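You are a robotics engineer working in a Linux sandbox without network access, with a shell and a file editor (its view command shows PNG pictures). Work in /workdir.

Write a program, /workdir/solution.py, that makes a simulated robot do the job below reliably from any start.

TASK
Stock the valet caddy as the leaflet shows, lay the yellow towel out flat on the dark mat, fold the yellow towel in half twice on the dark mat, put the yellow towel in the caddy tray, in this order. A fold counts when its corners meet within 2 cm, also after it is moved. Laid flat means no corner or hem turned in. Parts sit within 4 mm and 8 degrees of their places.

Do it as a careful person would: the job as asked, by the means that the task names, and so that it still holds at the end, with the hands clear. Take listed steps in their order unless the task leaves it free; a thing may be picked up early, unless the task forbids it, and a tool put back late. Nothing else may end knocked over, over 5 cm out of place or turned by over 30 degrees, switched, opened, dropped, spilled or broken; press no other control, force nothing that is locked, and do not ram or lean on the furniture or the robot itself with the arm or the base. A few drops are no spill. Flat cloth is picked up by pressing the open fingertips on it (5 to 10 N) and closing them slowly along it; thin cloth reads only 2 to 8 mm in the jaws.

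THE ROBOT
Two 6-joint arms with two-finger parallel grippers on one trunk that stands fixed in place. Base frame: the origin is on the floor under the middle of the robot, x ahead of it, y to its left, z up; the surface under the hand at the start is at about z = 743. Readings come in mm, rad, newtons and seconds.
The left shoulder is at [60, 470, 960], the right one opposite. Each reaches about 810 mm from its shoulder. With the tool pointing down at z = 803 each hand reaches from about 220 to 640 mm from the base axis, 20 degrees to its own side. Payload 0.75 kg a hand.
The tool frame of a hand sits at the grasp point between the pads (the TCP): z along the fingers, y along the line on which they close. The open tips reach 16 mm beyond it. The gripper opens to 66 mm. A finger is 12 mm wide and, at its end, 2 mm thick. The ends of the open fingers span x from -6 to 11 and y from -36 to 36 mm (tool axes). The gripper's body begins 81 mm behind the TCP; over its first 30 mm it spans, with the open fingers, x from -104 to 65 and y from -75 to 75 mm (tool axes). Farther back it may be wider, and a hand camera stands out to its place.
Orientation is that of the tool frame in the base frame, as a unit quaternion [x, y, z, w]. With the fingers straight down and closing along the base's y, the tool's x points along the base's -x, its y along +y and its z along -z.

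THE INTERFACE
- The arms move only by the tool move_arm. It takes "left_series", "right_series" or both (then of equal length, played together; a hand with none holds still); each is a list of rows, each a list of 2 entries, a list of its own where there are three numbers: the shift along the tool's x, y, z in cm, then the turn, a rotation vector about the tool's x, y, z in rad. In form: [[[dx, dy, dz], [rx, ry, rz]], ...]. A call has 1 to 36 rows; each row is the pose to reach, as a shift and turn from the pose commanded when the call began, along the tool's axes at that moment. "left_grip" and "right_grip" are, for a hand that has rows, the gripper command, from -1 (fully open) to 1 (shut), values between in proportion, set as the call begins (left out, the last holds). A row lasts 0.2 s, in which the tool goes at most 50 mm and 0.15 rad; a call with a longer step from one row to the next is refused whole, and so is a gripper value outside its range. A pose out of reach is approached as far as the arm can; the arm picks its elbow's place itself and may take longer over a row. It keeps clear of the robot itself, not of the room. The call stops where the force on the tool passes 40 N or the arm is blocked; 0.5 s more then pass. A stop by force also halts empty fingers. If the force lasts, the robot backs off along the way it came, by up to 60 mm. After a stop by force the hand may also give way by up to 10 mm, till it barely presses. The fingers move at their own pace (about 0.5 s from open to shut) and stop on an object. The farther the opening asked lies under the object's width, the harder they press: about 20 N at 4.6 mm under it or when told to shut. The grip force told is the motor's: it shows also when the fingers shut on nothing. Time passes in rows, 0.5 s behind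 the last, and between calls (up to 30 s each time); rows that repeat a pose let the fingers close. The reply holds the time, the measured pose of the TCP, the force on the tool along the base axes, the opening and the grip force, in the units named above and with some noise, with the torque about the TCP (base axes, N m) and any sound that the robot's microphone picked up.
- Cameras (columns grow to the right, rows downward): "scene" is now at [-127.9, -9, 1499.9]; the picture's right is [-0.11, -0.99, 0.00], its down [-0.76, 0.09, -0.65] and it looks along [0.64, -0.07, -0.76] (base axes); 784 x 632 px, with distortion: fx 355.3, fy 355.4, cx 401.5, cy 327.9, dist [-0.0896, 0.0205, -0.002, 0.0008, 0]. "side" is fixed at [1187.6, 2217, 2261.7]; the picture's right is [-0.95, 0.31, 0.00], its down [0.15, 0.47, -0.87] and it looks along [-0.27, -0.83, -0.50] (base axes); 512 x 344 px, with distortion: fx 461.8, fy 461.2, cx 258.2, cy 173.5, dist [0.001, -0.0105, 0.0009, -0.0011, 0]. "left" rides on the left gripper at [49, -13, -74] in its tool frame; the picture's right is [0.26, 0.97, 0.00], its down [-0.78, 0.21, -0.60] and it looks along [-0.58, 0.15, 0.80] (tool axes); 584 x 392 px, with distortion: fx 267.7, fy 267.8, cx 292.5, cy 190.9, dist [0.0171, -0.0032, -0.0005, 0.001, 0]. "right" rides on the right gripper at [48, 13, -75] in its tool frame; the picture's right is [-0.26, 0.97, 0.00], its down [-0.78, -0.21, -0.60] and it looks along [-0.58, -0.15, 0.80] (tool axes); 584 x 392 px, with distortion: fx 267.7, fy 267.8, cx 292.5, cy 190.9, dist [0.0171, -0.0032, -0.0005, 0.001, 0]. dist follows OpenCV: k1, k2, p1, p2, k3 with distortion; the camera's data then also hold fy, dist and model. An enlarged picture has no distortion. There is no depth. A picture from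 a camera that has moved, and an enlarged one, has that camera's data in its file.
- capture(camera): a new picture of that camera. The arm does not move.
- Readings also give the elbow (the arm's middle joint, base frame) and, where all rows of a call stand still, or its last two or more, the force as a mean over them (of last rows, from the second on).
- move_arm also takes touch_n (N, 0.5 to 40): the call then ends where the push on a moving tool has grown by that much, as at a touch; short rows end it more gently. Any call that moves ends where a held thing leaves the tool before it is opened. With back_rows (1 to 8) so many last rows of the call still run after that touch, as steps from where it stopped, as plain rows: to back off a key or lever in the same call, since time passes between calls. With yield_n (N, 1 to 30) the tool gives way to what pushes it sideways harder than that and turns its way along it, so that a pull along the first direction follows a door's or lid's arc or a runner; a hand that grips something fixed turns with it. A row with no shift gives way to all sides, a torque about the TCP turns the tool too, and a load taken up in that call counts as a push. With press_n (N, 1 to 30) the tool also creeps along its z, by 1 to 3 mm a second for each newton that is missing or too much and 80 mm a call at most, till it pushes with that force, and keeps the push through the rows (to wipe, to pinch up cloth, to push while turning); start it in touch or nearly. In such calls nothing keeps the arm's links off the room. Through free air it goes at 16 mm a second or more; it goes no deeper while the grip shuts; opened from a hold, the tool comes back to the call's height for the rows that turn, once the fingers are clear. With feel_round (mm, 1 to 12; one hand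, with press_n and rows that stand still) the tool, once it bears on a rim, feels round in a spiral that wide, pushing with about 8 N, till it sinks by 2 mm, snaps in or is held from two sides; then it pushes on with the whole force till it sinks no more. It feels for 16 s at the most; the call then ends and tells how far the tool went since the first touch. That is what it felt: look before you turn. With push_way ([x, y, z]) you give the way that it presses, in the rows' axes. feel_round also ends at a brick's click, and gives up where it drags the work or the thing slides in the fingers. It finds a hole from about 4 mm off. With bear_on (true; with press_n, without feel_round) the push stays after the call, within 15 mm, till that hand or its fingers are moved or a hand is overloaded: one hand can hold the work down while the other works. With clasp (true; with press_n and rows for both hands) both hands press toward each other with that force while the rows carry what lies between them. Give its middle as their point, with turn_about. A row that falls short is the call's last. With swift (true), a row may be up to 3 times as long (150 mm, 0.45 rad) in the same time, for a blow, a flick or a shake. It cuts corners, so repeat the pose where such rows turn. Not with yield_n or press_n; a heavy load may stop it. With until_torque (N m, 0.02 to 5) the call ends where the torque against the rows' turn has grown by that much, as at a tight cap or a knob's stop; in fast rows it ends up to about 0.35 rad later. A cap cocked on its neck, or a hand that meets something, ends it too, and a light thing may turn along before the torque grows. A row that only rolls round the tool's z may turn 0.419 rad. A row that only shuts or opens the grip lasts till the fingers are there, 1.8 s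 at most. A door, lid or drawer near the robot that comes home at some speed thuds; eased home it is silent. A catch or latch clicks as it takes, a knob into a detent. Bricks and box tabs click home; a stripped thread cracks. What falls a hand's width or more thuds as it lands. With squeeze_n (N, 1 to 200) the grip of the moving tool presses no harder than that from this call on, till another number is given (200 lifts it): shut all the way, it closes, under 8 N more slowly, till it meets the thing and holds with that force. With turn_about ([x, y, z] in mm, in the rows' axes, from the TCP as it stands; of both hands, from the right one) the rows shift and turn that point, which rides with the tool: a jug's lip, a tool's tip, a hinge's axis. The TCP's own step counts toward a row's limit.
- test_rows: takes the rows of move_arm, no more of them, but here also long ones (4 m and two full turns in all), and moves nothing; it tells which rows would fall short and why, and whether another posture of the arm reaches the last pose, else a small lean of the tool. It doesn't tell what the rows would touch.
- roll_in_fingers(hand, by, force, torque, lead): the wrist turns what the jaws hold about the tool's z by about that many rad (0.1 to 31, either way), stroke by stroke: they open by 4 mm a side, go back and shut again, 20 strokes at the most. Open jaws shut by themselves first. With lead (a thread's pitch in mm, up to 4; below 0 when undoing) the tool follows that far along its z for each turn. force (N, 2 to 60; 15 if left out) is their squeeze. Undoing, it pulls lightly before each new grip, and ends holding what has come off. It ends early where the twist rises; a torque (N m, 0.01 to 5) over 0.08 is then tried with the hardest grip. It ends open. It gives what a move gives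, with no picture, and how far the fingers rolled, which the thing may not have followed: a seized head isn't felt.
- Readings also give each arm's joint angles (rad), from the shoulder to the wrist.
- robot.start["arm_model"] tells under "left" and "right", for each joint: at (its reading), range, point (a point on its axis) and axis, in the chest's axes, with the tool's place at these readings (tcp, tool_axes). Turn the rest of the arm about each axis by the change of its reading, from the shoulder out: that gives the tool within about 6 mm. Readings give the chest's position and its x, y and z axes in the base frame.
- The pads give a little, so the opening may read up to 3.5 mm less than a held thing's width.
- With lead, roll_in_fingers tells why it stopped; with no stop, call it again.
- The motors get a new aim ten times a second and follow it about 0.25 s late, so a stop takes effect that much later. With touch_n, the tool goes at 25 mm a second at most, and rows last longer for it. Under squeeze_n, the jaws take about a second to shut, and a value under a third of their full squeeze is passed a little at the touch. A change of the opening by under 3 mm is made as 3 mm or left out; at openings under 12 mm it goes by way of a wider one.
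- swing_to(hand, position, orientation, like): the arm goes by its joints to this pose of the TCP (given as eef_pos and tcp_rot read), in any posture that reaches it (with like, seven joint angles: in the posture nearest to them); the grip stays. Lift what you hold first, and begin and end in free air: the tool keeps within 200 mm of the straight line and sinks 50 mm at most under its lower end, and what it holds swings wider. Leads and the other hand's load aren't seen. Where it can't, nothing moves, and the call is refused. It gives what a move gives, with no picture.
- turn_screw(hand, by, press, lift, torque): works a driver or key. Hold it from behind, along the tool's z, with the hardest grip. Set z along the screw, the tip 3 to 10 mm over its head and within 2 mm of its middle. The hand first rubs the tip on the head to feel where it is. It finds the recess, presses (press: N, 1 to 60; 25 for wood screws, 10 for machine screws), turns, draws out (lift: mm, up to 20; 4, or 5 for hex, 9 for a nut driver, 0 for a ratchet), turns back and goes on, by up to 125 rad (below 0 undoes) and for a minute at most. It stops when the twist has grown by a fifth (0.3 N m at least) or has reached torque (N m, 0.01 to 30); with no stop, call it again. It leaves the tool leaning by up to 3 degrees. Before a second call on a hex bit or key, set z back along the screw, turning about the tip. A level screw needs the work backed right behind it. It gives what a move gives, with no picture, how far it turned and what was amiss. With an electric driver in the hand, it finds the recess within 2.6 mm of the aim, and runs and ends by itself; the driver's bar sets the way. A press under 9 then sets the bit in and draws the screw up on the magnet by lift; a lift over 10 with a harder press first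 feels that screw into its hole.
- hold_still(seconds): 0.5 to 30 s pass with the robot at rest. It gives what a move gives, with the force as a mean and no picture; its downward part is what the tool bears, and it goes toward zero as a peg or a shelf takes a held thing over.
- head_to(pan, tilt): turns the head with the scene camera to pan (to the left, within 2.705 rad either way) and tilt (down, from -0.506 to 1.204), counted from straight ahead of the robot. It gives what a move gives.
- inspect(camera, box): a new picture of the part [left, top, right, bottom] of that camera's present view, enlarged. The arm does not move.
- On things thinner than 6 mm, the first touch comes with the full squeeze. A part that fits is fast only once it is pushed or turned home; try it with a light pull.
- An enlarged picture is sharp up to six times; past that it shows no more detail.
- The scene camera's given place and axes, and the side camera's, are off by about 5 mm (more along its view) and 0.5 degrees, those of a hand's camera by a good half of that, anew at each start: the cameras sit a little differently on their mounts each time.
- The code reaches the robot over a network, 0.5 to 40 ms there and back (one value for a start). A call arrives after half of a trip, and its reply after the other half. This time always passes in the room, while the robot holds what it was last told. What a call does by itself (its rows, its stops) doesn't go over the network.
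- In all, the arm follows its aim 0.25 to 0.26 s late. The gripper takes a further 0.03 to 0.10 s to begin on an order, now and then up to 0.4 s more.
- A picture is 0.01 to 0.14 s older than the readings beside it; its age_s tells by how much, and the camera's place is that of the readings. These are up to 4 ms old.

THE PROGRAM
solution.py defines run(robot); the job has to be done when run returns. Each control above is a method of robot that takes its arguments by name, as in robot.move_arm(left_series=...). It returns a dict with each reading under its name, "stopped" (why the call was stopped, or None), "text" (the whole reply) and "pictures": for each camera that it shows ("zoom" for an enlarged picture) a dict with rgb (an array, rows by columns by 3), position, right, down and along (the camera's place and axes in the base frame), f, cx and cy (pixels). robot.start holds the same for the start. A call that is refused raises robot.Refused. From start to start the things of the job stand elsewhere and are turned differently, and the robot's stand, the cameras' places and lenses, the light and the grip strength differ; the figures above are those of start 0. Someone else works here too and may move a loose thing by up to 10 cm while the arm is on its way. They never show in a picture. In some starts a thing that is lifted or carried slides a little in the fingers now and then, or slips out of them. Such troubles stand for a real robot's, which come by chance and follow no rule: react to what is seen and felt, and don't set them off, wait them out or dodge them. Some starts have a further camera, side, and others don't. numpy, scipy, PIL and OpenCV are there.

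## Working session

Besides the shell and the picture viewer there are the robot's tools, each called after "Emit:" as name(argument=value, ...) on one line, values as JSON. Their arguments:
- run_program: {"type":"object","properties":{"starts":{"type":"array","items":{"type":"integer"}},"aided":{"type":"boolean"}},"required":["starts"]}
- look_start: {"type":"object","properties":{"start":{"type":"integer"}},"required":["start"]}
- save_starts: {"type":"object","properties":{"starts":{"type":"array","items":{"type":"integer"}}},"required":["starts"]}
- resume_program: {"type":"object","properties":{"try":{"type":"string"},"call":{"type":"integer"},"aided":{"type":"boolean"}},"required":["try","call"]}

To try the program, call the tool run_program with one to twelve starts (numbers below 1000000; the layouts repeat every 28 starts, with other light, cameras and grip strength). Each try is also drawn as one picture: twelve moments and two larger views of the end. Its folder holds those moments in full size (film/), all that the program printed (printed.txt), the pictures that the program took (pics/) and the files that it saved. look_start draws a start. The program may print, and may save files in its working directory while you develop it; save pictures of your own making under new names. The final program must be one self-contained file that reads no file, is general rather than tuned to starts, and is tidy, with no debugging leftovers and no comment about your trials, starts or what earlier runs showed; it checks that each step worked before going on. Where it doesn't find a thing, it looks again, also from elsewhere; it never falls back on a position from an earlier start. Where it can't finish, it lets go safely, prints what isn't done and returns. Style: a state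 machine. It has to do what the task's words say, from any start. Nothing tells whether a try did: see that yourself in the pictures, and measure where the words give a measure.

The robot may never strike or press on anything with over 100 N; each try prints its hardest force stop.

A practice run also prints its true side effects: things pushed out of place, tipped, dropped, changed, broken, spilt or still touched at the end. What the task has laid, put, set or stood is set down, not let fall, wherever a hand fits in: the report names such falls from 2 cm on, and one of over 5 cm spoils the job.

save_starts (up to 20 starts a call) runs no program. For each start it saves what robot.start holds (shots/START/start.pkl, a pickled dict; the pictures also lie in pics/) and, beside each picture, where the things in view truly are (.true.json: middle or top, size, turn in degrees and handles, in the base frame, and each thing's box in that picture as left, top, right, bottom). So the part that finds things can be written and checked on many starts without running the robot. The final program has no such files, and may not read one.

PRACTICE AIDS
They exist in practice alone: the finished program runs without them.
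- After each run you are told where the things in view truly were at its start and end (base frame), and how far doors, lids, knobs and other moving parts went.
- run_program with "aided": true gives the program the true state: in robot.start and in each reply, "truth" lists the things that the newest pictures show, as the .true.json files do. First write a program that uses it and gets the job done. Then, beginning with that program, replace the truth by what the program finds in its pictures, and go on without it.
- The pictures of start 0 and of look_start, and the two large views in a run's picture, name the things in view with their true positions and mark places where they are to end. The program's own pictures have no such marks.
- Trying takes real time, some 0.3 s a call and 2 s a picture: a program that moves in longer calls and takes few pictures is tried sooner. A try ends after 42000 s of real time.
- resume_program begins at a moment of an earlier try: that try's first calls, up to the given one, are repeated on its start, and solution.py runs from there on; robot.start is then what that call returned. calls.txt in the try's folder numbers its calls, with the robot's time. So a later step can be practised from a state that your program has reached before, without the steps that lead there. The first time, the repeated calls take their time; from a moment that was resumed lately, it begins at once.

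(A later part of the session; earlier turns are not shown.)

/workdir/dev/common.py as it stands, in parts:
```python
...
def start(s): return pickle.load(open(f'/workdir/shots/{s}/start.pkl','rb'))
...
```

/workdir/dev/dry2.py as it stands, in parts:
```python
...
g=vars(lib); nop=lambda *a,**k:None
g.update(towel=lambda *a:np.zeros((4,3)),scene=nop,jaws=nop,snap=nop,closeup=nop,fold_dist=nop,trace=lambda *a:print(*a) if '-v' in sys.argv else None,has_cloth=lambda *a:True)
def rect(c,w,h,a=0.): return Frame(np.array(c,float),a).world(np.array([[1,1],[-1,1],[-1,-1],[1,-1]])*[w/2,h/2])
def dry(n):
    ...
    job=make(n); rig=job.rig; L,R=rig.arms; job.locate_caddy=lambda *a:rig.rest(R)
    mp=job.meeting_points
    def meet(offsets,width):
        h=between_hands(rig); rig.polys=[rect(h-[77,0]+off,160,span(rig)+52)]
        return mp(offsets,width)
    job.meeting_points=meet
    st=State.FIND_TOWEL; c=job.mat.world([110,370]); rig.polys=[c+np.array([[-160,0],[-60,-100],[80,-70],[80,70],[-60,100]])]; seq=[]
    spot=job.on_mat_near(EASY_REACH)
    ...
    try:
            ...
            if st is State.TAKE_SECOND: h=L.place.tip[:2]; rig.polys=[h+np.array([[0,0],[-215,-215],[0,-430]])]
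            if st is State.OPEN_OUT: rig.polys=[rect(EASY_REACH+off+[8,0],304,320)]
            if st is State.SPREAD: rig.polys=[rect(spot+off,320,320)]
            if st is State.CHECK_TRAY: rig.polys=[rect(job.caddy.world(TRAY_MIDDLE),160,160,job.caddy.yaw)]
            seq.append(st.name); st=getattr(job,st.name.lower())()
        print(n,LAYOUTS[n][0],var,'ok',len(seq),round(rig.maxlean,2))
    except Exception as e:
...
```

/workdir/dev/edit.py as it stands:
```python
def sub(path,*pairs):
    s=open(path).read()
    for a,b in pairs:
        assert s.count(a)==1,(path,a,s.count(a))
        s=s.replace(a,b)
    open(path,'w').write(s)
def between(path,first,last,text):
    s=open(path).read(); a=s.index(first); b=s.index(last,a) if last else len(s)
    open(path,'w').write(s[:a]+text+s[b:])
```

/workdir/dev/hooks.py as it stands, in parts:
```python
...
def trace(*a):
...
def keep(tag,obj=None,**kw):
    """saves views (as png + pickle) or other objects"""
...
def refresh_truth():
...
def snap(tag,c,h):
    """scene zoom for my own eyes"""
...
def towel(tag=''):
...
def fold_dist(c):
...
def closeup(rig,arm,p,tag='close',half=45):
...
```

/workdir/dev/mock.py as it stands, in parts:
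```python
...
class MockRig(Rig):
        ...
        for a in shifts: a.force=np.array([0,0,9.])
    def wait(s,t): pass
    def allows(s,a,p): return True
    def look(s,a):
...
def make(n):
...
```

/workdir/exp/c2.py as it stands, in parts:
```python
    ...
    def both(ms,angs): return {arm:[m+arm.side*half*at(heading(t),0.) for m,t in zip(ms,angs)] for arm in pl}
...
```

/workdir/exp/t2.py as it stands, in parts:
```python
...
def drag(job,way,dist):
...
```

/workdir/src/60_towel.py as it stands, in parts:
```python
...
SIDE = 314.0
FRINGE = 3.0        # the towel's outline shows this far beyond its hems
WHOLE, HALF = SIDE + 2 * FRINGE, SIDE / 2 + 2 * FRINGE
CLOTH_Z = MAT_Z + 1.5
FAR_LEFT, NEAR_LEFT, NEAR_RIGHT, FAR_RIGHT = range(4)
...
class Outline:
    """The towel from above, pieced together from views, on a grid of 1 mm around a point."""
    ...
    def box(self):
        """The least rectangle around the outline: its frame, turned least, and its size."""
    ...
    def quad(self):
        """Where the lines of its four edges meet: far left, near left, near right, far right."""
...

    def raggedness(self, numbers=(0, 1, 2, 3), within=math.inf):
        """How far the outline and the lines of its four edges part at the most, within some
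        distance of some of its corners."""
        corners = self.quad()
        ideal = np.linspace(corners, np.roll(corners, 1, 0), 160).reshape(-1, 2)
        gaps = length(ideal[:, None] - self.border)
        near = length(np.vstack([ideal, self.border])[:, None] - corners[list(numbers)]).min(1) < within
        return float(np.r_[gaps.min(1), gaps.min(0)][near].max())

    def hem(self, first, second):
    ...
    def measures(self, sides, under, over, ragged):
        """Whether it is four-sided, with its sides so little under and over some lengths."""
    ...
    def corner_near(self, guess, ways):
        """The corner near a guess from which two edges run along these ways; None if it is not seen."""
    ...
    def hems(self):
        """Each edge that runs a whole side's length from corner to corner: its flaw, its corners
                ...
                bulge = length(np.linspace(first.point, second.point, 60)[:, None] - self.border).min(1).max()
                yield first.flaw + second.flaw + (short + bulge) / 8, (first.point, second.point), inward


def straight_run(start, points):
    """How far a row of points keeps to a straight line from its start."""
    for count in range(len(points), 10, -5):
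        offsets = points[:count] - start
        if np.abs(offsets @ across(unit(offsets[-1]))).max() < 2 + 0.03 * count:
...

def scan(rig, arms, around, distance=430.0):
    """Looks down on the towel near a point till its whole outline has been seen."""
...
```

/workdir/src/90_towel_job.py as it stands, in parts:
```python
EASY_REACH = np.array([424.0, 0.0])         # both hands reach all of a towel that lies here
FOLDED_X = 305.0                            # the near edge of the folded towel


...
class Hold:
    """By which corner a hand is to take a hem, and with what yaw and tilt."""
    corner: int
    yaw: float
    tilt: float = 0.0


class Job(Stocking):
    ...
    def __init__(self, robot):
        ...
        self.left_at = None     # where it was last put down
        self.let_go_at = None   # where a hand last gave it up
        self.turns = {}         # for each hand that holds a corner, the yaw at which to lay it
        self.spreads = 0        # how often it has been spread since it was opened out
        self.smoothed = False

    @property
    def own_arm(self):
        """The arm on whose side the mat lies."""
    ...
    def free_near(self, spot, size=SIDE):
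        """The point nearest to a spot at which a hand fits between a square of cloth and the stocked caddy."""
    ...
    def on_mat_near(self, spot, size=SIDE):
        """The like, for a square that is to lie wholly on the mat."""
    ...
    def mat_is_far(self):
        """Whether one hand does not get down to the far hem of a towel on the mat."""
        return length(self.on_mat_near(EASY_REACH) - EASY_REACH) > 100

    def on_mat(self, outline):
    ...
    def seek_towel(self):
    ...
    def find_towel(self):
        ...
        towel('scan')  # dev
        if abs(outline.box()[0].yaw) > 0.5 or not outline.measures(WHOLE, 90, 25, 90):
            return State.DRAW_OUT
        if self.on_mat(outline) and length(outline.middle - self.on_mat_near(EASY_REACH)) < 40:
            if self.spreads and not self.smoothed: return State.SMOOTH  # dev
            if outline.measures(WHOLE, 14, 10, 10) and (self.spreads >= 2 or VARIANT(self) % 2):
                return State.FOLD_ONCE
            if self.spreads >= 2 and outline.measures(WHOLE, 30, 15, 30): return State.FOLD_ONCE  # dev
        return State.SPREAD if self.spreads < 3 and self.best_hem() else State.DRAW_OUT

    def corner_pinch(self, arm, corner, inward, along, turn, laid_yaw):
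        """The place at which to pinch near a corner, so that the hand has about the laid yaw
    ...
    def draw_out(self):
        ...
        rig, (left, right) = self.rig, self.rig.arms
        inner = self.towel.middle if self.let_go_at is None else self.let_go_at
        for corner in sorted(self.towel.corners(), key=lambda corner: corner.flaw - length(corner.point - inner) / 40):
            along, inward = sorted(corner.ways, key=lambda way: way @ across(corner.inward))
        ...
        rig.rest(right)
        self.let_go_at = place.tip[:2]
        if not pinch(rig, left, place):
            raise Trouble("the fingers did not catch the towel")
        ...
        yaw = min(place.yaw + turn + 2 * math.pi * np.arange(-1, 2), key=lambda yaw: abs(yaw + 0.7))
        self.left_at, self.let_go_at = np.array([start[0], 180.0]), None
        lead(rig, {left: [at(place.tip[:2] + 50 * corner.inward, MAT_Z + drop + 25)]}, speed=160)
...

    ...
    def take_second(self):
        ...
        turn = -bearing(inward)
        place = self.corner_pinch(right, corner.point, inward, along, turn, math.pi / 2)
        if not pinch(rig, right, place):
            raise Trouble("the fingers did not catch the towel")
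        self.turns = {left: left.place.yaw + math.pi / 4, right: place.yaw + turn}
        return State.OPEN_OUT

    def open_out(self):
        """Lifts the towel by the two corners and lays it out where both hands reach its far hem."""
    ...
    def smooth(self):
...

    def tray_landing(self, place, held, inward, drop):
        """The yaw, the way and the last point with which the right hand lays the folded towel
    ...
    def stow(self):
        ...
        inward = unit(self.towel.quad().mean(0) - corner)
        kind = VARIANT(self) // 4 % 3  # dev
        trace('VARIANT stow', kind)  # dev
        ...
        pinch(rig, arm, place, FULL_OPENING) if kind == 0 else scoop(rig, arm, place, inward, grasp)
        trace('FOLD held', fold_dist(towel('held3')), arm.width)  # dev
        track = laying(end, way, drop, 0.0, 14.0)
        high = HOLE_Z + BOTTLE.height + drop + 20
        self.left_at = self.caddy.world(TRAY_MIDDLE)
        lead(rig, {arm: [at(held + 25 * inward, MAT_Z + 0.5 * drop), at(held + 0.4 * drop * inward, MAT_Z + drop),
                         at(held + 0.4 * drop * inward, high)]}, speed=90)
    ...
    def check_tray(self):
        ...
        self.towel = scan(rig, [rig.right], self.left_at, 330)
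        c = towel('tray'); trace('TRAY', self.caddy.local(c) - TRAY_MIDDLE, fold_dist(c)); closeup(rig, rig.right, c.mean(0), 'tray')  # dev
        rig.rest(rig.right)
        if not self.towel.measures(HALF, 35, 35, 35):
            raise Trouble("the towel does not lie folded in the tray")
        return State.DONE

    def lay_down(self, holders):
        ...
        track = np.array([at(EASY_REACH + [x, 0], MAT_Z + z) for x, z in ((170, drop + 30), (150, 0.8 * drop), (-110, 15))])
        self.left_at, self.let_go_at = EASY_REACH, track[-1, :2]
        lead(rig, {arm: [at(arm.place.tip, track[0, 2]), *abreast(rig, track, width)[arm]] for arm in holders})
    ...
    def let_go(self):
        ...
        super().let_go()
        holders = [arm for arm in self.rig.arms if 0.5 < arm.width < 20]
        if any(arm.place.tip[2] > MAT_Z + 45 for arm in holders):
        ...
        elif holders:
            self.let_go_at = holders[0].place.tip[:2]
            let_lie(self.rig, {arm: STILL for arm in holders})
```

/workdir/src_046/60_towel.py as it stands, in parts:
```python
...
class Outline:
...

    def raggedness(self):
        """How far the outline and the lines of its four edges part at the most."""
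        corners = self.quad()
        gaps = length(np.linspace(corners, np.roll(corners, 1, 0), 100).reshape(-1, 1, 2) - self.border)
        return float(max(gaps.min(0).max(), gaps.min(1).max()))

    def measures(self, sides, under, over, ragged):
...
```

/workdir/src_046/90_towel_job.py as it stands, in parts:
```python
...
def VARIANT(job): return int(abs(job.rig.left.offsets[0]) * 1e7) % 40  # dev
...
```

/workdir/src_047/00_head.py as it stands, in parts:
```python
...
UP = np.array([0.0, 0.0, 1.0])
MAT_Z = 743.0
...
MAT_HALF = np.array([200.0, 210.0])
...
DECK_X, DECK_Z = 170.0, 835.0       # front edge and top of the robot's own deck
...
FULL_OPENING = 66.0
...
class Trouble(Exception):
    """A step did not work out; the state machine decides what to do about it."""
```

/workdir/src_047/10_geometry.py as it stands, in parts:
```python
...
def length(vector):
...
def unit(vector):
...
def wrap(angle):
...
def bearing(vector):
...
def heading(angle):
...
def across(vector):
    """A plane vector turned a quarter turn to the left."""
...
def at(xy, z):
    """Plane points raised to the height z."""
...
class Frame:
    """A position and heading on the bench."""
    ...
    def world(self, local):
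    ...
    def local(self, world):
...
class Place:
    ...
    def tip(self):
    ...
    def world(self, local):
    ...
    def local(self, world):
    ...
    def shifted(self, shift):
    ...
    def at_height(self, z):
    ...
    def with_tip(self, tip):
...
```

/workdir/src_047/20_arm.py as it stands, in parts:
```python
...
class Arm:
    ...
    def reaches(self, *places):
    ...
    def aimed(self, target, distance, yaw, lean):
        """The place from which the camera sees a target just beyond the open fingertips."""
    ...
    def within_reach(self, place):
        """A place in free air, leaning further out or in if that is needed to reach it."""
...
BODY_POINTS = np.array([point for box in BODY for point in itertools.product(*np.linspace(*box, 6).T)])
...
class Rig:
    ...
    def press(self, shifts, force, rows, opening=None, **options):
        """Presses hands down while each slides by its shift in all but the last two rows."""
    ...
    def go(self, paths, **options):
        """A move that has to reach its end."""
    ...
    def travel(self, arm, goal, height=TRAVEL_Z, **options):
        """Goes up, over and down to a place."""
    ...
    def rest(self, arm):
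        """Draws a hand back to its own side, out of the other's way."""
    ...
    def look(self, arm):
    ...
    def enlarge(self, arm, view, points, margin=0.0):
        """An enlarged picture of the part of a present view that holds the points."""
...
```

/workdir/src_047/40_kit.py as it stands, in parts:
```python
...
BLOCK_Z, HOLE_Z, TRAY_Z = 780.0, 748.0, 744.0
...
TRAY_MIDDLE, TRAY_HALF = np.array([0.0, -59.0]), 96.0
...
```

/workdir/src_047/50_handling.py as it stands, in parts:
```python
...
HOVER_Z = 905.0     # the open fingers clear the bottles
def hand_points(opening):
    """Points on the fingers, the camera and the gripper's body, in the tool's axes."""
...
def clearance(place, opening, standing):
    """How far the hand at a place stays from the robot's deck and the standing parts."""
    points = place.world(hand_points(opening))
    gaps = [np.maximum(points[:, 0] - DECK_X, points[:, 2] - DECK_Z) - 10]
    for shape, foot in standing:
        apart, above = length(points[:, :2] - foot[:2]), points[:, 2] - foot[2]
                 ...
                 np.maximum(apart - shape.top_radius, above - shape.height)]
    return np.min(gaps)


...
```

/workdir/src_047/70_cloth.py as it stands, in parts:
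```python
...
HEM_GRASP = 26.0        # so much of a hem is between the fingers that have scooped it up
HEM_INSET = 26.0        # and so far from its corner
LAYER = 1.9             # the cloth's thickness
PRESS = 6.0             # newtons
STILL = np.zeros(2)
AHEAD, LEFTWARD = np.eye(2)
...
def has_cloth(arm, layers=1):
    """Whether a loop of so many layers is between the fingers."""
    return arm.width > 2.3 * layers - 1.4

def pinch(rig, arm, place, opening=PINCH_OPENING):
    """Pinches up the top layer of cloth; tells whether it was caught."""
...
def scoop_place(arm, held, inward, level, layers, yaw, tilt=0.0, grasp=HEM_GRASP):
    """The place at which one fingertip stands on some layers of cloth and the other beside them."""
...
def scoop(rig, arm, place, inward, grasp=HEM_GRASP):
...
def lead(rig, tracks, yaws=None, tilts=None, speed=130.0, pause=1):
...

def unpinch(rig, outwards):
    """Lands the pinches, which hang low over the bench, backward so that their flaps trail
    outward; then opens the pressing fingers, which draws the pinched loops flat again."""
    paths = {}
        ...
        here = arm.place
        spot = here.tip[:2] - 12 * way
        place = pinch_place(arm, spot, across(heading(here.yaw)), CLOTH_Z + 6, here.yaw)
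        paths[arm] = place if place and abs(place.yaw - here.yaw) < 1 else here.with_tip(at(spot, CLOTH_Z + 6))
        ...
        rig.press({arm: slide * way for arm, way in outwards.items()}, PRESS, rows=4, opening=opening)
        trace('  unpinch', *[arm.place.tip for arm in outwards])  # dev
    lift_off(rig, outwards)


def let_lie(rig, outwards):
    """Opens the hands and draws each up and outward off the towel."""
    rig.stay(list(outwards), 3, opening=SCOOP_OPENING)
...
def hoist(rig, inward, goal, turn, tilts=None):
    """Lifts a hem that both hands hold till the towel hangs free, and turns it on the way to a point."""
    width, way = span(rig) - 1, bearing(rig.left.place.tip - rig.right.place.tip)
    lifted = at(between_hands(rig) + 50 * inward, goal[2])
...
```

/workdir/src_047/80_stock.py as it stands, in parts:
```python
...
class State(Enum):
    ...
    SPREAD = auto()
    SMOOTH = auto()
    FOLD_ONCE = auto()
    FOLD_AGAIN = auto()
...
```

```bash
cd /workdir/dev && cat > e.py <<'E'
from edit import *
J='/workdir/src/90_towel_job.py'; C='/workdir/src/70_cloth.py'; T='/workdir/src/60_towel.py'
sub(T,('''    def raggedness(self, numbers=(0, 1, 2, 3), within=math.inf):
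        """How far the outline and the lines of its four edges part at the most, within some
        distance of some of its corners."""
        corners = self.quad()
        ideal = np.linspace(corners, np.roll(corners, 1, 0), 160).reshape(-1, 2)
        gaps = length(ideal[:, None] - self.border)
        near = length(np.vstack([ideal, self.border])[:, None] - corners[list(numbers)]).min(1) < within
        return float(np.r_[gaps.min(1), gaps.min(0)][near].max())
''','''    def raggedness(self):
        """How far the outline and the lines of its four edges part at the most."""
        corners = self.quad()
        gaps = length(np.linspace(corners, np.roll(corners, 1, 0), 160).reshape(-1, 1, 2) - self.border)
        return float(max(gaps.min(1).max(), gaps.min(0).max()))
'''),
('''(first.point, second.point), inward
''','''(first.point, second.point), inward

    def is_flat(self):
        """Whether the whole towel shows, with no corner or hem turned in."""
        return (self.measures(WHOLE, 20, 10, 12.5) and self.area > 0.995 * SIDE ** 2
                and sum(flaw < 6 for flaw, _, _ in self.hems()) == 4)
'''),
('''def scan(rig, arms, around''','''def peer(rig, arm, corner, outward, slant):
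    """An enlarged view of a corner from outside, in which the edges of its layers show."""
    target, azimuth = at(corner - 20 * outward, CLOTH_Z), arm.azimuth(corner)
    for roll, lean in itertools.product((0.0, 0.6, -0.6, 1.2, -1.2), slant - np.array([0.0, 0.15, 0.3, 0.45])):
        yaw = azimuth + wrap(bearing(-outward) + roll - azimuth)
        place = arm.aimed(target, 240, yaw, -lean * outward - 0.33 * heading(yaw))
        if arm.reaches(place) and clearance(place, FULL_OPENING, arm.obstacles) > 15:
            rig.travel(arm, place, height=HOVER_Z, opening=FULL_OPENING, pause=2)
            return rig.enlarge(arm, rig.look(arm), at(target[:2] + 60 * heading(np.arange(6)), CLOTH_Z))
    raise Trouble("a corner of the towel is not to be seen")


def scan(rig, arms, around'''))
sub(C,('''    """Whether a loop of so many layers is between the fingers."""
    return arm.width > 2.3 * layers - 1.4''','''    """Whether the fingers have shut on at least so many layers."""
    return 1.9 * layers - 1 < arm.width < 24'''),
('''def unpinch(rig, outwards):
    """Lands the pinches, which hang low over the bench, backward so that their flaps trail
    outward; then opens the pressing fingers, which draws the pinched loops flat again."""''',
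'''def unpinch(rig, outwards, drag=STILL):
    """Lands the pinches, which hang low over the bench, backward so that their flaps trail
    outward; then opens the pressing fingers, which draws the pinched loops flat again, and
    drags the slack out of the cloth behind them."""'''),
('here.tip[:2] - 12 * way','here.tip[:2] - 0.65 * (here.tip[2] - CLOTH_Z) * way'),
('''        trace('  unpinch', *[arm.place.tip for arm in outwards])  # dev
''','''        trace('  unpinch', *[arm.place.tip for arm in outwards])  # dev
    if drag.any():
        towel('undragged')  # dev
        rig.press({arm: drag for arm in outwards}, PRESS, rows=7)
        trace('  dragged', *[arm.place.tip for arm in outwards])  # dev
'''),
('span(rig) - 1, bearing','span(rig) - 12, bearing'))
sub('/workdir/src/80_stock.py',('    SMOOTH = auto()\n',''))
sub(J,('FOLDED_X = 305.0                            # the near edge of the folded towel\n',''),
('''        self.let_go_at = None   # where a hand last gave it up
''','''        self.shunned = None     # a point at which it has no corner to be taken
        self.last_way = STILL   # the way in which it was last drawn out flat
'''),('        self.smoothed = False\n\n','\n'),('[9, 12]','[9, 22]'),
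('''        if abs(outline.box()[0].yaw) > 0.5 or not outline.measures(WHOLE, 90, 25, 90):
            return State.DRAW_OUT
        if self.on_mat(outline) and length(outline.middle - self.on_mat_near(EASY_REACH)) < 40:
            if self.spreads and not self.smoothed: return State.SMOOTH  # dev
            if outline.measures(WHOLE, 14, 10, 10) and (self.spreads >= 2 or VARIANT(self) % 2):
                return State.FOLD_ONCE
            if self.spreads >= 2 and outline.measures(WHOLE, 30, 15, 30): return State.FOLD_ONCE  # dev
        return State.SPREAD if self.spreads < 3 and self.best_hem() else State.DRAW_OUT
''','''        if (outline.is_flat() and self.on_mat(outline) and abs(outline.box()[0].yaw) < 0.3
                and length(outline.middle - self.on_mat_near(EASY_REACH)) < 45):
            return State.FOLD_ONCE
        return State.SPREAD if self.spreads < 4 and self.best_hem() else State.DRAW_OUT
'''),
('''        inner = self.towel.middle if self.let_go_at is None else self.let_go_at
        for corner in sorted(self.towel.corners(), key=lambda corner: corner.flaw - length(corner.point - inner) / 40):''',
'''        inner, scale = (self.towel.middle, 40) if self.shunned is None else (self.shunned, 8)
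        for corner in sorted(self.towel.corners(), key=lambda corner: corner.flaw - length(corner.point - inner) / scale):'''),
('        self.let_go_at = place.tip[:2]\n','        self.shunned = place.tip[:2]\n'),
('self.left_at, self.let_go_at = np.array([start[0], 180.0]), None','self.left_at, self.shunned, self.spreads = np.array([start[0], 180.0]), None, 0'),
('self.left_at, self.let_go_at = EASY_REACH','self.left_at, self.shunned = EASY_REACH'),
('self.let_go_at = holders[0]','self.shunned = holders[0]'),
('holders = [arm for arm in self.rig.arms if 0.5 < arm.width < 20]','holders = [arm for arm in self.rig.arms if has_cloth(arm)]'),
('''        place = self.corner_pinch(right, corner.point, inward, along, turn, math.pi / 2)
        if not pinch(rig, right, place):
            raise Trouble("the fingers did not catch the towel")
        self.turns = {left: left.place.yaw + math.pi / 4, right: place.yaw + turn}
''','''        place, laid_yaw = self.corner_pinch(right, corner.point, inward, along, turn, math.pi / 2), left.place.yaw + math.pi / 4
        if length(corner.point - held) < 270:
            lead(rig, {left: [left.place.tip + 10 * UP]}, tilts={left: 0.5}, speed=10)
        if not pinch(rig, right, place):
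            raise Trouble("the fingers did not catch the towel")
        self.turns = {left: laid_yaw, right: place.yaw + turn}
'''))
between(J,'    def open_out(self):','    def tray_landing','''    def laying_spot(self, way=AHEAD):
        """The middle of a towel that is drawn out along a way: on the mat if the hands reach it there."""
        return (self.free_near if way[0] > 0 and self.mat_is_far else self.on_mat_near)(EASY_REACH)

    def lay_out(self, middle, way):
        """Draws the towel, which hangs from two pinches, out flat along a way."""
        rig = self.rig
        track = laying(middle + (SIDE / 2 - 88) * way, way, SIDE - 60, 35.0, 38.0)
        track[:, 0] = track[:, 0].clip(DECK_X + 35, 655)
        self.left_at, self.shunned, self.last_way = middle, None, way
        width = stretch(rig, SIDE - HEM_INSET)
        lead(rig, abreast(rig, track[:1], width), pause=4)
        lead(rig, abreast(rig, track[1:], width), speed=110)
        towel('laid2'); trace('span', span(rig), width, 'middle', middle)  # dev
        unpinch(rig, {arm: way + 0.2 * arm.side * LEFTWARD for arm in rig.arms}, 55 * way)

    def open_out(self):
        """Lifts the towel by the two corners and lays it out."""
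        rig, middle, top = self.rig, self.laying_spot(), MAT_Z + SIDE - 25
        width, way = min(span(rig), SIDE - 2 * HEM_INSET - 20), unit((rig.left.place.tip - rig.right.place.tip)[:2])
        lead(rig, abreast(rig, [at(between_hands(rig) + 60 * AHEAD, top)], width, way))
        lead(rig, abreast(rig, [at(middle, top)], width), self.turns)
        self.lay_out(middle, -AHEAD)
        return State.FIND_TOWEL

    def best_hem(self):
        """For the best hem that both hands reach, their places at it, the way from it inward and
        the way in which to lay it out; None if no hem will do."""
        options = []
        for flaw, corners, inward in self.towel.hems():
            way = AHEAD if inward[0] < -0.7 else -AHEAD
            arms, turn = self.rig.arms[::-int(way[0])], wrap(bearing(-way) - bearing(inward))
            trace('hem', flaw, inward)  # dev
            if flaw > 9 or self.shunned is not None and length(np.mean(corners, 0) - self.shunned) < 80:
                continue
            places = {arm: self.corner_pinch(arm, corner, inward, unit(other - corner), turn, -arm.side * math.pi / 2)
                      for arm, corner, other in zip(arms, corners, corners[::-1])}
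            if all(places.values()):
                flaw += 1.5 * (inward @ self.last_way < -0.7) + 4 * (way[0] > 0 and self.mat_is_far)
                options.append((flaw, (places, inward, way)))
        return min(options, key=lambda option: option[0])[1] if options else None

    def spread(self):
        """Lifts the towel by its best hem and lays it out anew."""
        rig, (places, inward, way) = self.rig, self.best_hem()
        self.spreads += 1
        trace('VARIANT spread', np.round(inward))  # dev
        for arm in rig.arms:
            rig.rest(arm)
        for arm, place in places.items():
            if not pinch(rig, arm, place):
                raise Trouble("the fingers did not catch the towel")
        middle = self.laying_spot(way)
        hoist(rig, inward, at([EASY_REACH[0], middle[1]], MAT_Z + SIDE - 25), wrap(bearing(-way) - bearing(inward)))
        self.lay_out(middle, way)
        return State.FIND_TOWEL

    def take_hem(self, holds, layers):
        """Scoops a hem up near its corners. Returns the way from it into the towel, and how far
        each hand holds it from its corner, along that way and to the left of it."""
        rig, offsets = self.rig, {}
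        corners, inward = self.towel.hem(*(hold.corner for hold in holds.values()))
        for arm in rig.arms:
            rig.rest(arm)
        for (arm, hold), corner, other in zip(holds.items(), corners, corners[::-1]):
            held = corner + (FRINGE + HEM_GRASP) * inward + HEM_INSET * unit(other - corner)
            for deeper in (0.0, 0.5, 1.0):
                place = scoop_place(arm, held, inward, self.level_at(held), layers + deeper, hold.yaw, hold.tilt)
                offsets[arm] = Frame(corner, bearing(inward)).local(scoop(rig, arm, place, inward))
                if has_cloth(arm, hold.layers):
                    break
                let_lie(rig, {arm: -inward})
            else:
                raise Trouble("the fingers did not catch the towel's hem")
        return inward, offsets

    def smooth_corner(self, arm, number, level):
        """Strokes a corner of the towel's outline flat."""
        corners = self.towel.quad()
        outward = unit(sum(unit(corners[number] - corners[number - step]) for step in (1, 3)))
        self.rig.rest(self.rig.other(arm))
        smooth(self.rig, arm, corners[number], outward, level)
        with suppress(Trouble): view = peer(self.rig, arm, corners[number], outward, 0.6); refresh_truth(); keep('peer', view, p=corners[number], outward=outward)  # dev

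    def fold(self, holds, layers, y):
        """Lifts the towel by a hem, lays its lower half down away from the robot, and comes
        back to lay the held hem on the other one."""
        rig, drop = self.rig, SIDE - HEM_GRASP
        hem = np.array([max(DECK_X + 140, self.mat.origin[0] - MAT_HALF[0] + 28), y])
        inward, offsets = self.take_hem(holds, layers)
        tilts, width = {arm: hold.tilt for arm, hold in holds.items()}, span(rig) - 1
        track = laying(hem + (drop + 26 + 13 * layers) * AHEAD, AHEAD, drop, 70.0, 0.0)[:5]
        track[4] = at(hem + (SIDE / 2 + 4 + 13 * layers) * AHEAD, MAT_Z + drop - SIDE / 2)
        self.left_at = hem + SIDE / 4 * AHEAD
        hoist(rig, inward, track[0] + [20 * layers, 0, 0], -bearing(inward), tilts)
        lead(rig, abreast(rig, track[:1], width), tilts=tilts, speed=60, pause=3)
        trace('FOLD hung', fold_dist(towel('hangf')), span(rig), *offsets.values(), [arm.width for arm in holds]); snap('p_hangf', track[0] - 140 * UP, (60, 190, 160))  # dev
        lead(rig, abreast(rig, track[1:], width), tilts=tilts, speed=90, pause=3)
        towel('drawn'); snap('p_drawn', at(self.left_at, 790.), (120, 190, 50))  # dev
        goals = {arm: corner + offsets[arm] + [2 + 2 * layers, 0] for arm, corner in self.lower_corners(hem, offsets, tilts).items()}
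        excess = max(length(goals[rig.left] - goals[rig.right]) - width, 0.0)
        for arm in rig.arms:
            share = 0.5 if layers == 1 else float(tilts[arm] == 0)
            goals[arm] = goals[arm] - share * excess * arm.side * LEFTWARD
        heights = {arm: MAT_Z + 5 + 2 * layers * LAYER + 8 * math.sin(tilt) for arm, tilt in tilts.items()}
        lead(rig, {arm: [at(goal + 14 * AHEAD, heights[arm] + 14), at(goal, heights[arm] + 4)] for arm, goal in goals.items()},
             tilts=tilts, speed=70, pause=2)
        for _ in range(2):
            rig.go({arm: arm.place.with_tip(at(goal, heights[arm])) for arm, goal in goals.items()}, speed=30, pause=2)
            trace('  placed', *[arm.place.tip - at(goal, heights[arm]) for arm, goal in goals.items()])  # dev
        towel('placed'); trace('tips', *[arm.place.tip for arm in holds], *[arm.place.lean for arm in holds], [arm.width for arm in holds], excess)  # dev
        let_lie(rig, {arm: -AHEAD for arm in holds})
        rig.go({arm: arm.within_reach(arm.place.at_height(HOVER_Z).shifted(at(60 * arm.side * LEFTWARD, 0.0))) for arm in holds})
        rig.rest(self.own_arm)
        self.seek_towel()
        trace('FOLD rough', fold_dist(towel('rough')))  # dev

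    def lower_corners(self, hem, offsets, tilts):
        """For each hand the corner on its side of the hem that has been laid near a point.
        A tilted hand does not see its corner, so the other one leans back to see both."""
        rig, corners = self.rig, {}
        upright = [arm for arm in rig.arms if tilts[arm] == 0]
        views = {arm: rig.look(arm) for arm in upright} if len(upright) == 2 else None
        if views is None:
            arm, here = upright[0], upright[0].place
            rig.go({arm: replace(here, lean=-0.6 * heading(here.yaw)).with_tip(here.tip)}, pause=3)
            views = dict.fromkeys(rig.arms, rig.look(arm))
        for arm, view in views.items():
            guess = np.array([hem[0], arm.place.tip[1] - offsets[arm][1]])
            corners[arm] = Outline([view], guess, 200).corner_near(guess, [AHEAD, -arm.side * LEFTWARD])
            keep('lower', view, guess=guess, side=arm.side); trace('  lower', arm.name, guess, corners[arm])  # dev
            if corners[arm] is None:
                raise Trouble("the towel's other hem is not to be seen")
        return corners

    def fold_once(self):
        """Lays the near hem on the far one."""
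        left, right = self.rig.arms
        y = self.on_mat_near(EASY_REACH + 100 * self.own_arm.side * LEFTWARD)[1]
        self.fold({left: Hold(NEAR_LEFT, math.pi / 2), right: Hold(NEAR_RIGHT, -math.pi / 2)}, 1, y)
        sides, self.shunned, self.spreads = np.tile([HALF, WHOLE], 2), self.left_at + SIDE / 4 * AHEAD, 0
        if not self.towel.measures(sides, 30, 30, 40):
            raise Trouble("the first fold is not even")
        self.smooth_corner(left, NEAR_LEFT, MAT_Z + 2 * LAYER)
        self.smooth_corner(right, NEAR_RIGHT, MAT_Z + 2 * LAYER)
        self.seek_towel().measures(sides, 25, 25, 25)
        trace('FOLD1', fold_dist(towel('fold1')))  # dev
        if np.sort(fold_dist(towel('fold1')))[1] > 28: raise Trouble('truly bad')  # dev
        return State.FOLD_AGAIN

    @property
    def stack(self):
        """The corner of the folded towel at which its own four corners lie."""
        return NEAR_LEFT if self.own_arm is self.rig.left else NEAR_RIGHT

    def fold_again(self):
        """Lays the end that both hands reach on the other one."""
        near, far = self.own_arm, self.rig.other(self.own_arm)
        numbers = (NEAR_RIGHT, FAR_RIGHT) if near is self.rig.left else (NEAR_LEFT, FAR_LEFT)
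        y = self.on_mat_near(EASY_REACH, SIDE / 2 + 20)[1]
        self.fold({near: Hold(numbers[0], 0.0, 0.65, 2), far: Hold(numbers[1], 0.0)}, 2, y)
        self.shunned = self.left_at + SIDE / 4 * np.array([1, -near.side])
        if not self.towel.measures(HALF, 35, 35, 40):
            raise Trouble("the second fold is not even")
        self.smooth_corner(near, self.stack, MAT_Z + 4 * LAYER)
        self.seek_towel().measures(HALF, 35, 35, 35)
        trace('FOLD2', fold_dist(towel('fold2')))  # dev
        if fold_dist(towel('fold2')).max() > 40: raise Trouble('truly bad')  # dev
        return State.STOW

''')
between(J,"        kind = VARIANT(self) // 4 % 3","        trace('FOLD held'",'''        held = corner + (STACK_GRASP + 4) * inward
        place = scoop_place(arm, held, inward, MAT_Z, 4, arm.azimuth(held), grasp=STACK_GRASP)
        kind = VARIANT(self) % 2; trace('VARIANT stow', kind); place = scoop_place(arm, held, inward, MAT_Z, 4 + 2 * kind, arm.azimuth(held), grasp=STACK_GRASP)  # dev
        if place is None:
            raise Trouble("the folded towel is out of reach")
        drop = math.sqrt(2) * SIDE / 2 - STACK_GRASP
        yaw, way, end = self.tray_landing(place, held, inward, drop)
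        scoop(rig, arm, place, inward, STACK_GRASP)
''')
sub(J,('''    """By which corner a hand is to take a hem, and with what yaw and tilt."""
    corner: int
    yaw: float
    tilt: float = 0.0
''','''    """By which corner a hand is to take a hem, with what yaw and tilt, and how many layers it has to feel."""
    corner: int
    yaw: float
    tilt: float = 0.0
    layers: int = 1
'''),
('''        self.left_at = self.caddy.world(TRAY_MIDDLE)
''','''        self.left_at, self.shunned = self.caddy.world(TRAY_MIDDLE), end - drop * way
'''),
('''        c = towel('tray'); trace('TRAY', self.caddy.local(c) - TRAY_MIDDLE, fold_dist(c)); closeup(rig, rig.right, c.mean(0), 'tray')  # dev
        rig.rest(rig.right)
        if not self.towel.measures(HALF, 35, 35, 35):
            raise Trouble("the towel does not lie folded in the tray")
''','''        c = towel('tray'); trace('TRAY', self.caddy.local(c.mean(0)) - TRAY_MIDDLE, fold_dist(c)); closeup(rig, rig.right, c.mean(0), 'tray')  # dev
        if not self.towel.measures(HALF, 45, 35, 50):
            raise Trouble("the towel does not lie folded in the tray")
        self.smooth_corner(rig.right, length(self.towel.quad() - self.shunned).argmax(), TRAY_Z + 4 * LAYER)
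        self.towel = scan(rig, [rig.right], self.left_at, 330)
        c = towel('tray2'); trace('TRAY2', self.caddy.local(c.mean(0)) - TRAY_MIDDLE, fold_dist(c))  # dev
        rig.rest(rig.right)
        if not self.towel.measures(HALF, 35, 35, 35):
            raise Trouble("the towel does not lie folded in the tray")
'''))
sub(C,('''LAYER = 1.9 ''','''STACK_GRASP = 52.0      # the like for the four corners of the folded towel
LAYER = 1.9 '''))
sub('dry2.py',('''    mp=job.meeting_points
    def meet(offsets,width):
        h=between_hands(rig); rig.polys=[rect(h-[77,0]+off,160,span(rig)+52)]
        return mp(offsets,width)
    job.meeting_points=meet
''','''    mp=job.lower_corners
    def meet(hem,*a):
        rig.polys=[rect(hem+[80,0]+off,160,span(rig)+52)]
        return mp(hem,*a)
    job.lower_corners=meet
    want=eval(os.environ.get('HEM','None')); done=[want is None]
    Outline.is_flat=lambda o:done[0] and IS_FLAT(o)
    Outline.hems=lambda o:[(f+(0 if done[0] else 3*(i@want<0.7)),c,i) for f,c,i in HEMS(o)]
'''),('def rect(','IS_FLAT,HEMS=Outline.is_flat,Outline.hems\ndef rect('),
('fold_dist=nop','fold_dist=lambda *a:np.zeros(6),refresh_truth=nop'),
('rect(EASY_REACH+off+[8,0],304,320)]','rect(job.laying_spot()+off,320,320)]'),
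('if st is State.SPREAD: rig.polys=[rect(spot+off,320,320)]','if st is State.SPREAD: h=job.best_hem(); seq.append(str(np.round(h[1]))); done[0]=True; rig.polys=[rect(job.laying_spot(h[2])+off,320,320)]; job.best_hem=(lambda h=h,f=job.best_hem:(setattr(job,"best_hem",f),h)[1])'),
("len(seq),round","[s for s in seq if '[' in s],round"))
E
python3 e.py && time (echo 0 5 19 22 3 1 | HEM=0,1 xargs -n1 -P2 python3 dry2.py)
```

```text
0 [485.0, -110.0] 0 FOLD_ONCE AttributeError("'FakeRobot' object has no attribute 'inspect'") [('fold_once', 307), ('smooth_corner', 246), ('peer', 216), ('enlarge', 330)]
5 [485.0, -160.0] 8 FOLD_ONCE AttributeError("'FakeRobot' object has no attribute 'inspect'") [('fold_once', 307), ('smooth_corner', 246), ('peer', 216), ('enlarge', 330)]
19 [435.0, -10.0] 4 SPREAD Trouble('way out of left reach (array([569., 139., 750.]), np.float64(-1.5707982335969453), array([-0., -0.]))') [('spread', 218), ('lay_out', 178), ('unpinch', 162), ('press', 36)]
22 [385.0, 40.0] 4 SPREAD Trouble('way out of left reach (array([564., 148., 750.]), np.float64(-1.5707970359059966), array([-0., -0.]))') [('spread', 218), ('lay_out', 178), ('unpinch', 162), ('press', 36)]
3 [385.0, -10.0] 0 SPREAD Trouble('way out of left reach (array([564., 139., 750.]), np.float64(-1.5707975395394753), array([0., 0.]))') [('spread', 218), ('lay_out', 178), ('unpinch', 162), ('press', 36)]
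1 [435.0, -60.0] 4 SPREAD Trouble('way out of left reach (array([542., 110., 750.]), np.float64(-1.5708072183449495), array([-0., -0.]))') [('spread', 218), ('lay_out', 178), ('unpinch', 162), ('press', 36)]
real	0m28.133s
user	0m52.059s
sys	0m2.736s
```

```bash
cd /workdir/dev && cat > e.py <<'E'
from edit import *
C='/workdir/src/70_cloth.py'
sub(C,('CLOTH_Z + 6, here.yaw)','CLOTH_Z + 6, here.yaw, stroke=45 * way + drag)'))
sub('mock.py',('    def wait(s,t): pass','    def wait(s,t): pass\n    def enlarge(s,a,v,*p): return v'))
E
python3 e.py; cat > t.py <<'E'
from mock import *
for n in (19,22,3,1,4,0,5,6):
    job=make(n); L,R=job.rig.arms
    for a in (L,R): a.obstacles=job.standing()
    for c in (job.laying_spot(),job.laying_spot(-AHEAD)):
      out=[]
      for inward in (AHEAD,LEFTWARD,-LEFTWARD,-AHEAD):
        corners=[c-160*inward+160*across(inward),c-160*inward-160*across(inward)]
        way = AHEAD if inward[0] < -0.7 else -AHEAD
        arms, turn = job.rig.arms[::-int(way[0])], wrap(bearing(-way) - bearing(inward))
        places = {arm: job.corner_pinch(arm, corner, inward, unit(other - corner), turn, -arm.side * math.pi / 2) for arm, corner, other in zip(arms, corners, corners[::-1])}
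        out.append([(p and (round(float(p.yaw+turn),1),round(float(length(p.lean)),2))) for p in (places[L],places[R])])
      print(n,c,out)
E
python3 t.py
```

```text
19 [424.   0.] [[(-1.6, 0.0), (1.6, 0.0)], [None, (1.6, 0.25)], [(-1.6, 0.25), None], [(-1.6, 0.15), (1.6, 0.2)]]
19 [424.   0.] [[(-1.6, 0.0), (1.6, 0.0)], [None, (1.6, 0.25)], [(-1.6, 0.25), None], [(-1.6, 0.15), (1.6, 0.2)]]
22 [419.   9.] [[(-1.6, 0.0), (1.6, 0.0)], [None, (1.6, 0.25)], [(-1.6, 0.15), None], [(-1.6, 0.1), (1.6, 0.2)]]
22 [419.   9.] [[(-1.6, 0.0), (1.6, 0.0)], [None, (1.6, 0.25)], [(-1.6, 0.15), None], [(-1.6, 0.1), (1.6, 0.2)]]
3 [419.   0.] [[(-1.6, 0.0), (1.6, 0.0)], [None, (1.6, 0.2)], [(-1.6, 0.2), None], [(-1.6, 0.15), (1.6, 0.15)]]
3 [419.   0.] [[(-1.6, 0.0), (1.6, 0.0)], [None, (1.6, 0.2)], [(-1.6, 0.2), None], [(-1.6, 0.15), (1.6, 0.15)]]
1 [424. -29.] [[(-1.6, 0.0), (1.6, 0.0)], [None, (1.6, 0.1)], [(-1.6, 0.35), None], [(-1.6, 0.35), (1.6, 0.05)]]
1 [424. -29.] [[(-1.6, 0.0), (1.6, 0.0)], [None, (1.6, 0.1)], [(-1.6, 0.35), None], [(-1.6, 0.35), (1.6, 0.05)]]
4 [424. -79.] [[(-1.6, 0.0), (1.6, 0.0)], [None, (1.6, 0.0)], [(-1.7, 0.6), (1.6, 0.0)], [(-1.4, 0.55), (1.6, 0.0)]]
4 [424. -79.] [[(-1.6, 0.0), (1.6, 0.0)], [None, (1.6, 0.0)], [(-1.7, 0.6), (1.6, 0.0)], [(-1.4, 0.55), (1.6, 0.0)]]
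0 [451. -79.] [[(-1.6, 0.0), (1.6, 0.0)], [None, (1.6, 0.1)], [(-1.9, 0.7), (1.6, 0.05)], [(-1.3, 0.65), (1.6, 0.05)]]
0 [451. -79.] [[(-1.6, 0.0), (1.6, 0.0)], [None, (1.6, 0.1)], [(-1.9, 0.7), (1.6, 0.05)], [(-1.3, 0.65), (1.6, 0.05)]]
5 [424.   0.] [[(-1.6, 0.0), (1.6, 0.0)], [None, (1.6, 0.25)], [(-1.6, 0.25), None], [(-1.6, 0.2), (1.6, 0.2)]]
5 [ 451. -129.] [[(-1.6, 0.0), (1.6, 0.0)], [None, (1.6, 0.0)], [None, (1.6, 0.0)], [None, (1.6, 0.0)]]
6 [424.   9.] [[(-1.6, 0.0), (1.6, 0.0)], [None, (1.6, 0.25)], [(-1.6, 0.2), None], [(-1.6, 0.15), (1.6, 0.2)]]
6 [424.   9.] [[(-1.6, 0.0), (1.6, 0.0)], [None, (1.6, 0.25)], [(-1.6, 0.2), None], [(-1.6, 0.15), (1.6, 0.2)]]
```

```bash
cd /workdir/dev && cat > e.py <<'E'
from edit import *
sub('/workdir/src/50_handling.py',('''    points = place.world(hand_points(opening))
    gaps = [np.maximum(points[:, 0] - DECK_X, points[:, 2] - DECK_Z) - 10]
''','''    points, body = place.world(hand_points(opening)), place.world(BODY_POINTS)
    gaps = [np.maximum(body[:, 0] - DECK_X, body[:, 2] - DECK_Z) - 10]
'''),('    return np.min(gaps)\n','    return np.concatenate(gaps).min()\n'))
E
cp ../src/50_handling.py /tmp/h.py; python3 e.py; python3 t.py | awk 'NR%2'; sed -i 's/^EASY_REACH = np.array(\[424.0/EASY_REACH = np.array([440.0/' ../src/90_towel_job.py; python3 t.py | awk 'NR%2'
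```

```text
19 [424.   0.] [[(-1.6, 0.0), (1.6, 0.0)], [None, (1.6, 0.25)], [(-1.6, 0.25), None], [(-1.6, 0.15), (1.6, 0.2)]]
22 [419.   9.] [[(-1.6, 0.0), (1.6, 0.0)], [None, (1.6, 0.25)], [(-1.6, 0.15), None], [(-1.6, 0.1), (1.6, 0.2)]]
3 [419.   0.] [[(-1.6, 0.0), (1.6, 0.0)], [None, (1.6, 0.2)], [(-1.6, 0.2), None], [(-1.6, 0.15), (1.6, 0.15)]]
1 [424. -29.] [[(-1.6, 0.0), (1.6, 0.0)], [None, (1.6, 0.1)], [(-1.6, 0.35), (1.9, 0.3)], [(-1.6, 0.35), (1.6, 0.05)]]
4 [424. -79.] [[(-1.6, 0.0), (1.6, 0.0)], [None, (1.6, 0.0)], [(-1.7, 0.6), (1.6, 0.0)], [(-1.4, 0.55), (1.6, 0.0)]]
0 [451. -79.] [[(-1.6, 0.0), (1.6, 0.0)], [None, (1.6, 0.1)], [(-1.9, 0.7), (1.6, 0.05)], [(-1.3, 0.65), (1.6, 0.05)]]
5 [424.   0.] [[(-1.6, 0.0), (1.6, 0.0)], [None, (1.6, 0.25)], [(-1.6, 0.25), None], [(-1.6, 0.2), (1.6, 0.2)]]
6 [424.   9.] [[(-1.6, 0.0), (1.6, 0.0)], [None, (1.6, 0.25)], [(-1.6, 0.2), None], [(-1.6, 0.15), (1.6, 0.2)]]
19 [440.   0.] [[(-1.6, 0.0), (1.6, 0.0)], [None, (1.6, 0.3)], [(-1.6, 0.3), None], [(-1.6, 0.35), (1.6, 0.35)]]
22 [419.   9.] [[(-1.6, 0.0), (1.6, 0.0)], [None, (1.6, 0.25)], [(-1.6, 0.15), None], [(-1.6, 0.1), (1.6, 0.2)]]
3 [419.   0.] [[(-1.6, 0.0), (1.6, 0.0)], [None, (1.6, 0.2)], [(-1.6, 0.2), None], [(-1.6, 0.15), (1.6, 0.15)]]
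1 [440. -29.] [[(-1.6, 0.0), (1.6, 0.0)], [None, (1.6, 0.2)], [(-1.6, 0.45), (1.7, 0.55)], [(-1.6, 0.55), (1.6, 0.15)]]
4 [440. -79.] [[(-1.6, 0.0), (1.6, 0.0)], [None, (1.6, 0.05)], [(-1.7, 0.75), (1.6, 0.0)], [(-1.3, 0.55), (1.6, 0.0)]]
0 [451. -79.] [[(-1.6, 0.0), (1.6, 0.0)], [None, (1.6, 0.1)], [(-1.9, 0.7), (1.6, 0.05)], [(-1.3, 0.65), (1.6, 0.05)]]
5 [440.   0.] [[(-1.6, 0.0), (1.6, 0.0)], [None, (1.6, 0.3)], [(-1.6, 0.3), None], [(-1.6, 0.35), (1.6, 0.35)]]
6 [440.   9.] [[(-1.6, 0.0), (1.6, 0.0)], [(-2.0, 0.45), (1.6, 0.35)], [(-1.6, 0.25), None], [(-1.6, 0.25), (1.6, 0.4)]]
```

```bash
cd /workdir/dev && cat > e.py <<'E'
from edit import *
J='/workdir/src/90_towel_job.py'
sub(J,('''EASY_REACH = np.array([440.0, 0.0])         # both hands reach all of a towel that lies here
''','''EASY_REACH = np.array([428.0, 0.0])         # both hands reach the near and far hem of a towel that lies here
OPENING_SPOT = np.array([428.0, 55.0])      # and here also its right hem
'''),
('''    def laying_spot(self, way=AHEAD):
        """The middle of a towel that is drawn out along a way: on the mat if the hands reach it there."""
        return (self.free_near if way[0] > 0 and self.mat_is_far else self.on_mat_near)(EASY_REACH)

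''',''),
('self.rig, self.laying_spot(), MAT_Z','self.rig, self.free_near(OPENING_SPOT), MAT_Z'),
('middle = self.laying_spot(way)','middle = self.free_near(OPENING_SPOT) if way[0] > 0 and self.mat_is_far else self.on_mat_near(EASY_REACH)'),
('EASY_REACH) - EASY_REACH) > 100','EASY_REACH) - EASY_REACH) > 55'),
('length(outline.middle - self.on_mat_near(EASY_REACH)) < 45','outline.quad()[:, 0].min() > DECK_X + 76'))
sub('dry2.py',('job.laying_spot()','job.free_near(OPENING_SPOT)'),('job.laying_spot(h[2])','(job.free_near(OPENING_SPOT) if h[2][0]>0 and job.mat_is_far else spot)'),('3*(i@want<0.7)','6.5*(i@want<0.7)'))
E
python3 e.py; time (echo 0 5 19 22 3 1 6 4| HEM=0,1 xargs -n1 -P2 python3 dry2.py; echo 0 5 22 1 | HEM=-1,0 xargs -n1 -P2 python3 dry2.py)
```

```text
0 [485.0, -110.0] 0 FOLD_AGAIN Trouble("the towel's other hem is not to be seen") [('fold_again', 321), ('fold', 260), ('meet', 14), ('lower_corners', 293)]
     ('hands', 'FOLD_AGAIN') (4, [([442.0, -16.0, 1045.0], -0.01, [0.34, -0.44]), ([345.0, -16.0, 1046.0], 0.14, [0.64, 0.09])])
5 [485.0, -160.0] 8 FOLD_AGAIN Trouble("the towel's other hem is not to be seen") [('fold_again', 321), ('fold', 260), ('meet', 14), ('lower_corners', 293)]
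     ('hands', 'FOLD_AGAIN') (4, [([444.0, -39.0, 1005.0], -0.0, [0.33, -0.42]), ([342.0, -39.0, 1005.0], -0.0, [0.65, -0.02])])
19 [435.0, -10.0] 4 FOLD_AGAIN Trouble("the towel's other hem is not to be seen") [('fold_again', 321), ('fold', 260), ('meet', 14), ('lower_corners', 293)]
     ('hands', 'FOLD_AGAIN') (1, [([440.0, 40.0, 1066.0], 0.0, [0.26, -0.3]), ([353.0, 43.0, 1066.0], 0.6, [0.54, 0.37])])
22 [385.0, 40.0] 4 FOLD_AGAIN Trouble("the towel's other hem is not to be seen") [('fold_again', 321), ('fold', 260), ('meet', 14), ('lower_corners', 293)]
     ('hands', 'FOLD_AGAIN') (5, [([346.0, -10.0, 1066.0], -0.3, [0.62, -0.19]), ([440.0, -9.0, 1066.0], -0.0, [0.32, 0.39])])
3 [385.0, -10.0] 0 FOLD_AGAIN Trouble("the towel's other hem is not to be seen") [('fold_again', 321), ('fold', 260), ('meet', 14), ('lower_corners', 293)]
     ('hands', 'FOLD_AGAIN') (1, [([440.0, 40.0, 1066.0], 0.0, [0.26, -0.3]), ([353.0, 43.0, 1066.0], 0.6, [0.54, 0.37])])
1 [435.0, -60.0] 4 FOLD_AGAIN Trouble("the towel's other hem is not to be seen") [('fold_again', 321), ('fold', 260), ('meet', 14), ('lower_corners', 293)]
     ('hands', 'FOLD_AGAIN') (4, [([440.0, -11.0, 1066.0], -0.0, [0.34, -0.43]), ([343.0, -11.0, 1066.0], 0.15, [0.64, 0.1])])
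4 [435.0, -110.0] 4 FOLD_AGAIN Trouble("the towel's other hem is not to be seen") [('fold_again', 321), ('fold', 260), ('meet', 14), ('lower_corners', 293)]
6 [435.0, 40.0] 0 FOLD_AGAIN Trouble("the towel's other hem is not to be seen") [('fold_again', 321), ('fold', 260), ('meet', 14), ('lower_corners', 293)]
     ('hands', 'FOLD_AGAIN') (4, [([346.0, -10.0, 1066.0], -0.3, [0.62, -0.19]), ([440.0, -9.0, 1066.0], 0.0, [0.32, 0.39])])
0 [485.0, -110.0] 0 FOLD_AGAIN Trouble("the towel's other hem is not to be seen") [('fold_again', 321), ('fold', 260), ('meet', 14), ('lower_corners', 293)]
     ('hands', 'FOLD_AGAIN') (4, [([442.0, -16.0, 1045.0], -0.01, [0.34, -0.44]), ([345.0, -16.0, 1046.0], 0.14, [0.64, 0.09])])
5 [485.0, -160.0] 8 FOLD_AGAIN Trouble("the towel's other hem is not to be seen") [('fold_again', 321), ('fold', 260), ('meet', 14), ('lower_corners', 293)]
     ('hands', 'FOLD_AGAIN') (4, [([444.0, -39.0, 1005.0], -0.0, [0.33, -0.42]), ([342.0, -39.0, 1005.0], -0.0, [0.65, -0.02])])
1 [435.0, -60.0] 4 FOLD_AGAIN Trouble("the towel's other hem is not to be seen") [('fold_again', 321), ('fold', 260), ('meet', 14), ('lower_corners', 293)]
     ('hands', 'FOLD_AGAIN') (4, [([440.0, -11.0, 1066.0], -0.0, [0.34, -0.43]), ([343.0, -11.0, 1066.0], 0.15, [0.64, 0.1])])
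22 [385.0, 40.0] 4 FOLD_AGAIN Trouble("the towel's other hem is not to be seen") [('fold_again', 321), ('fold', 260), ('meet', 14), ('lower_corners', 293)]
     ('hands', 'FOLD_AGAIN') (5, [([346.0, -10.0, 1066.0], -0.3, [0.62, -0.19]), ([440.0, -9.0, 1066.0], -0.0, [0.32, 0.39])])
real	1m21.233s
user	2m29.999s
sys	0m8.778s
```

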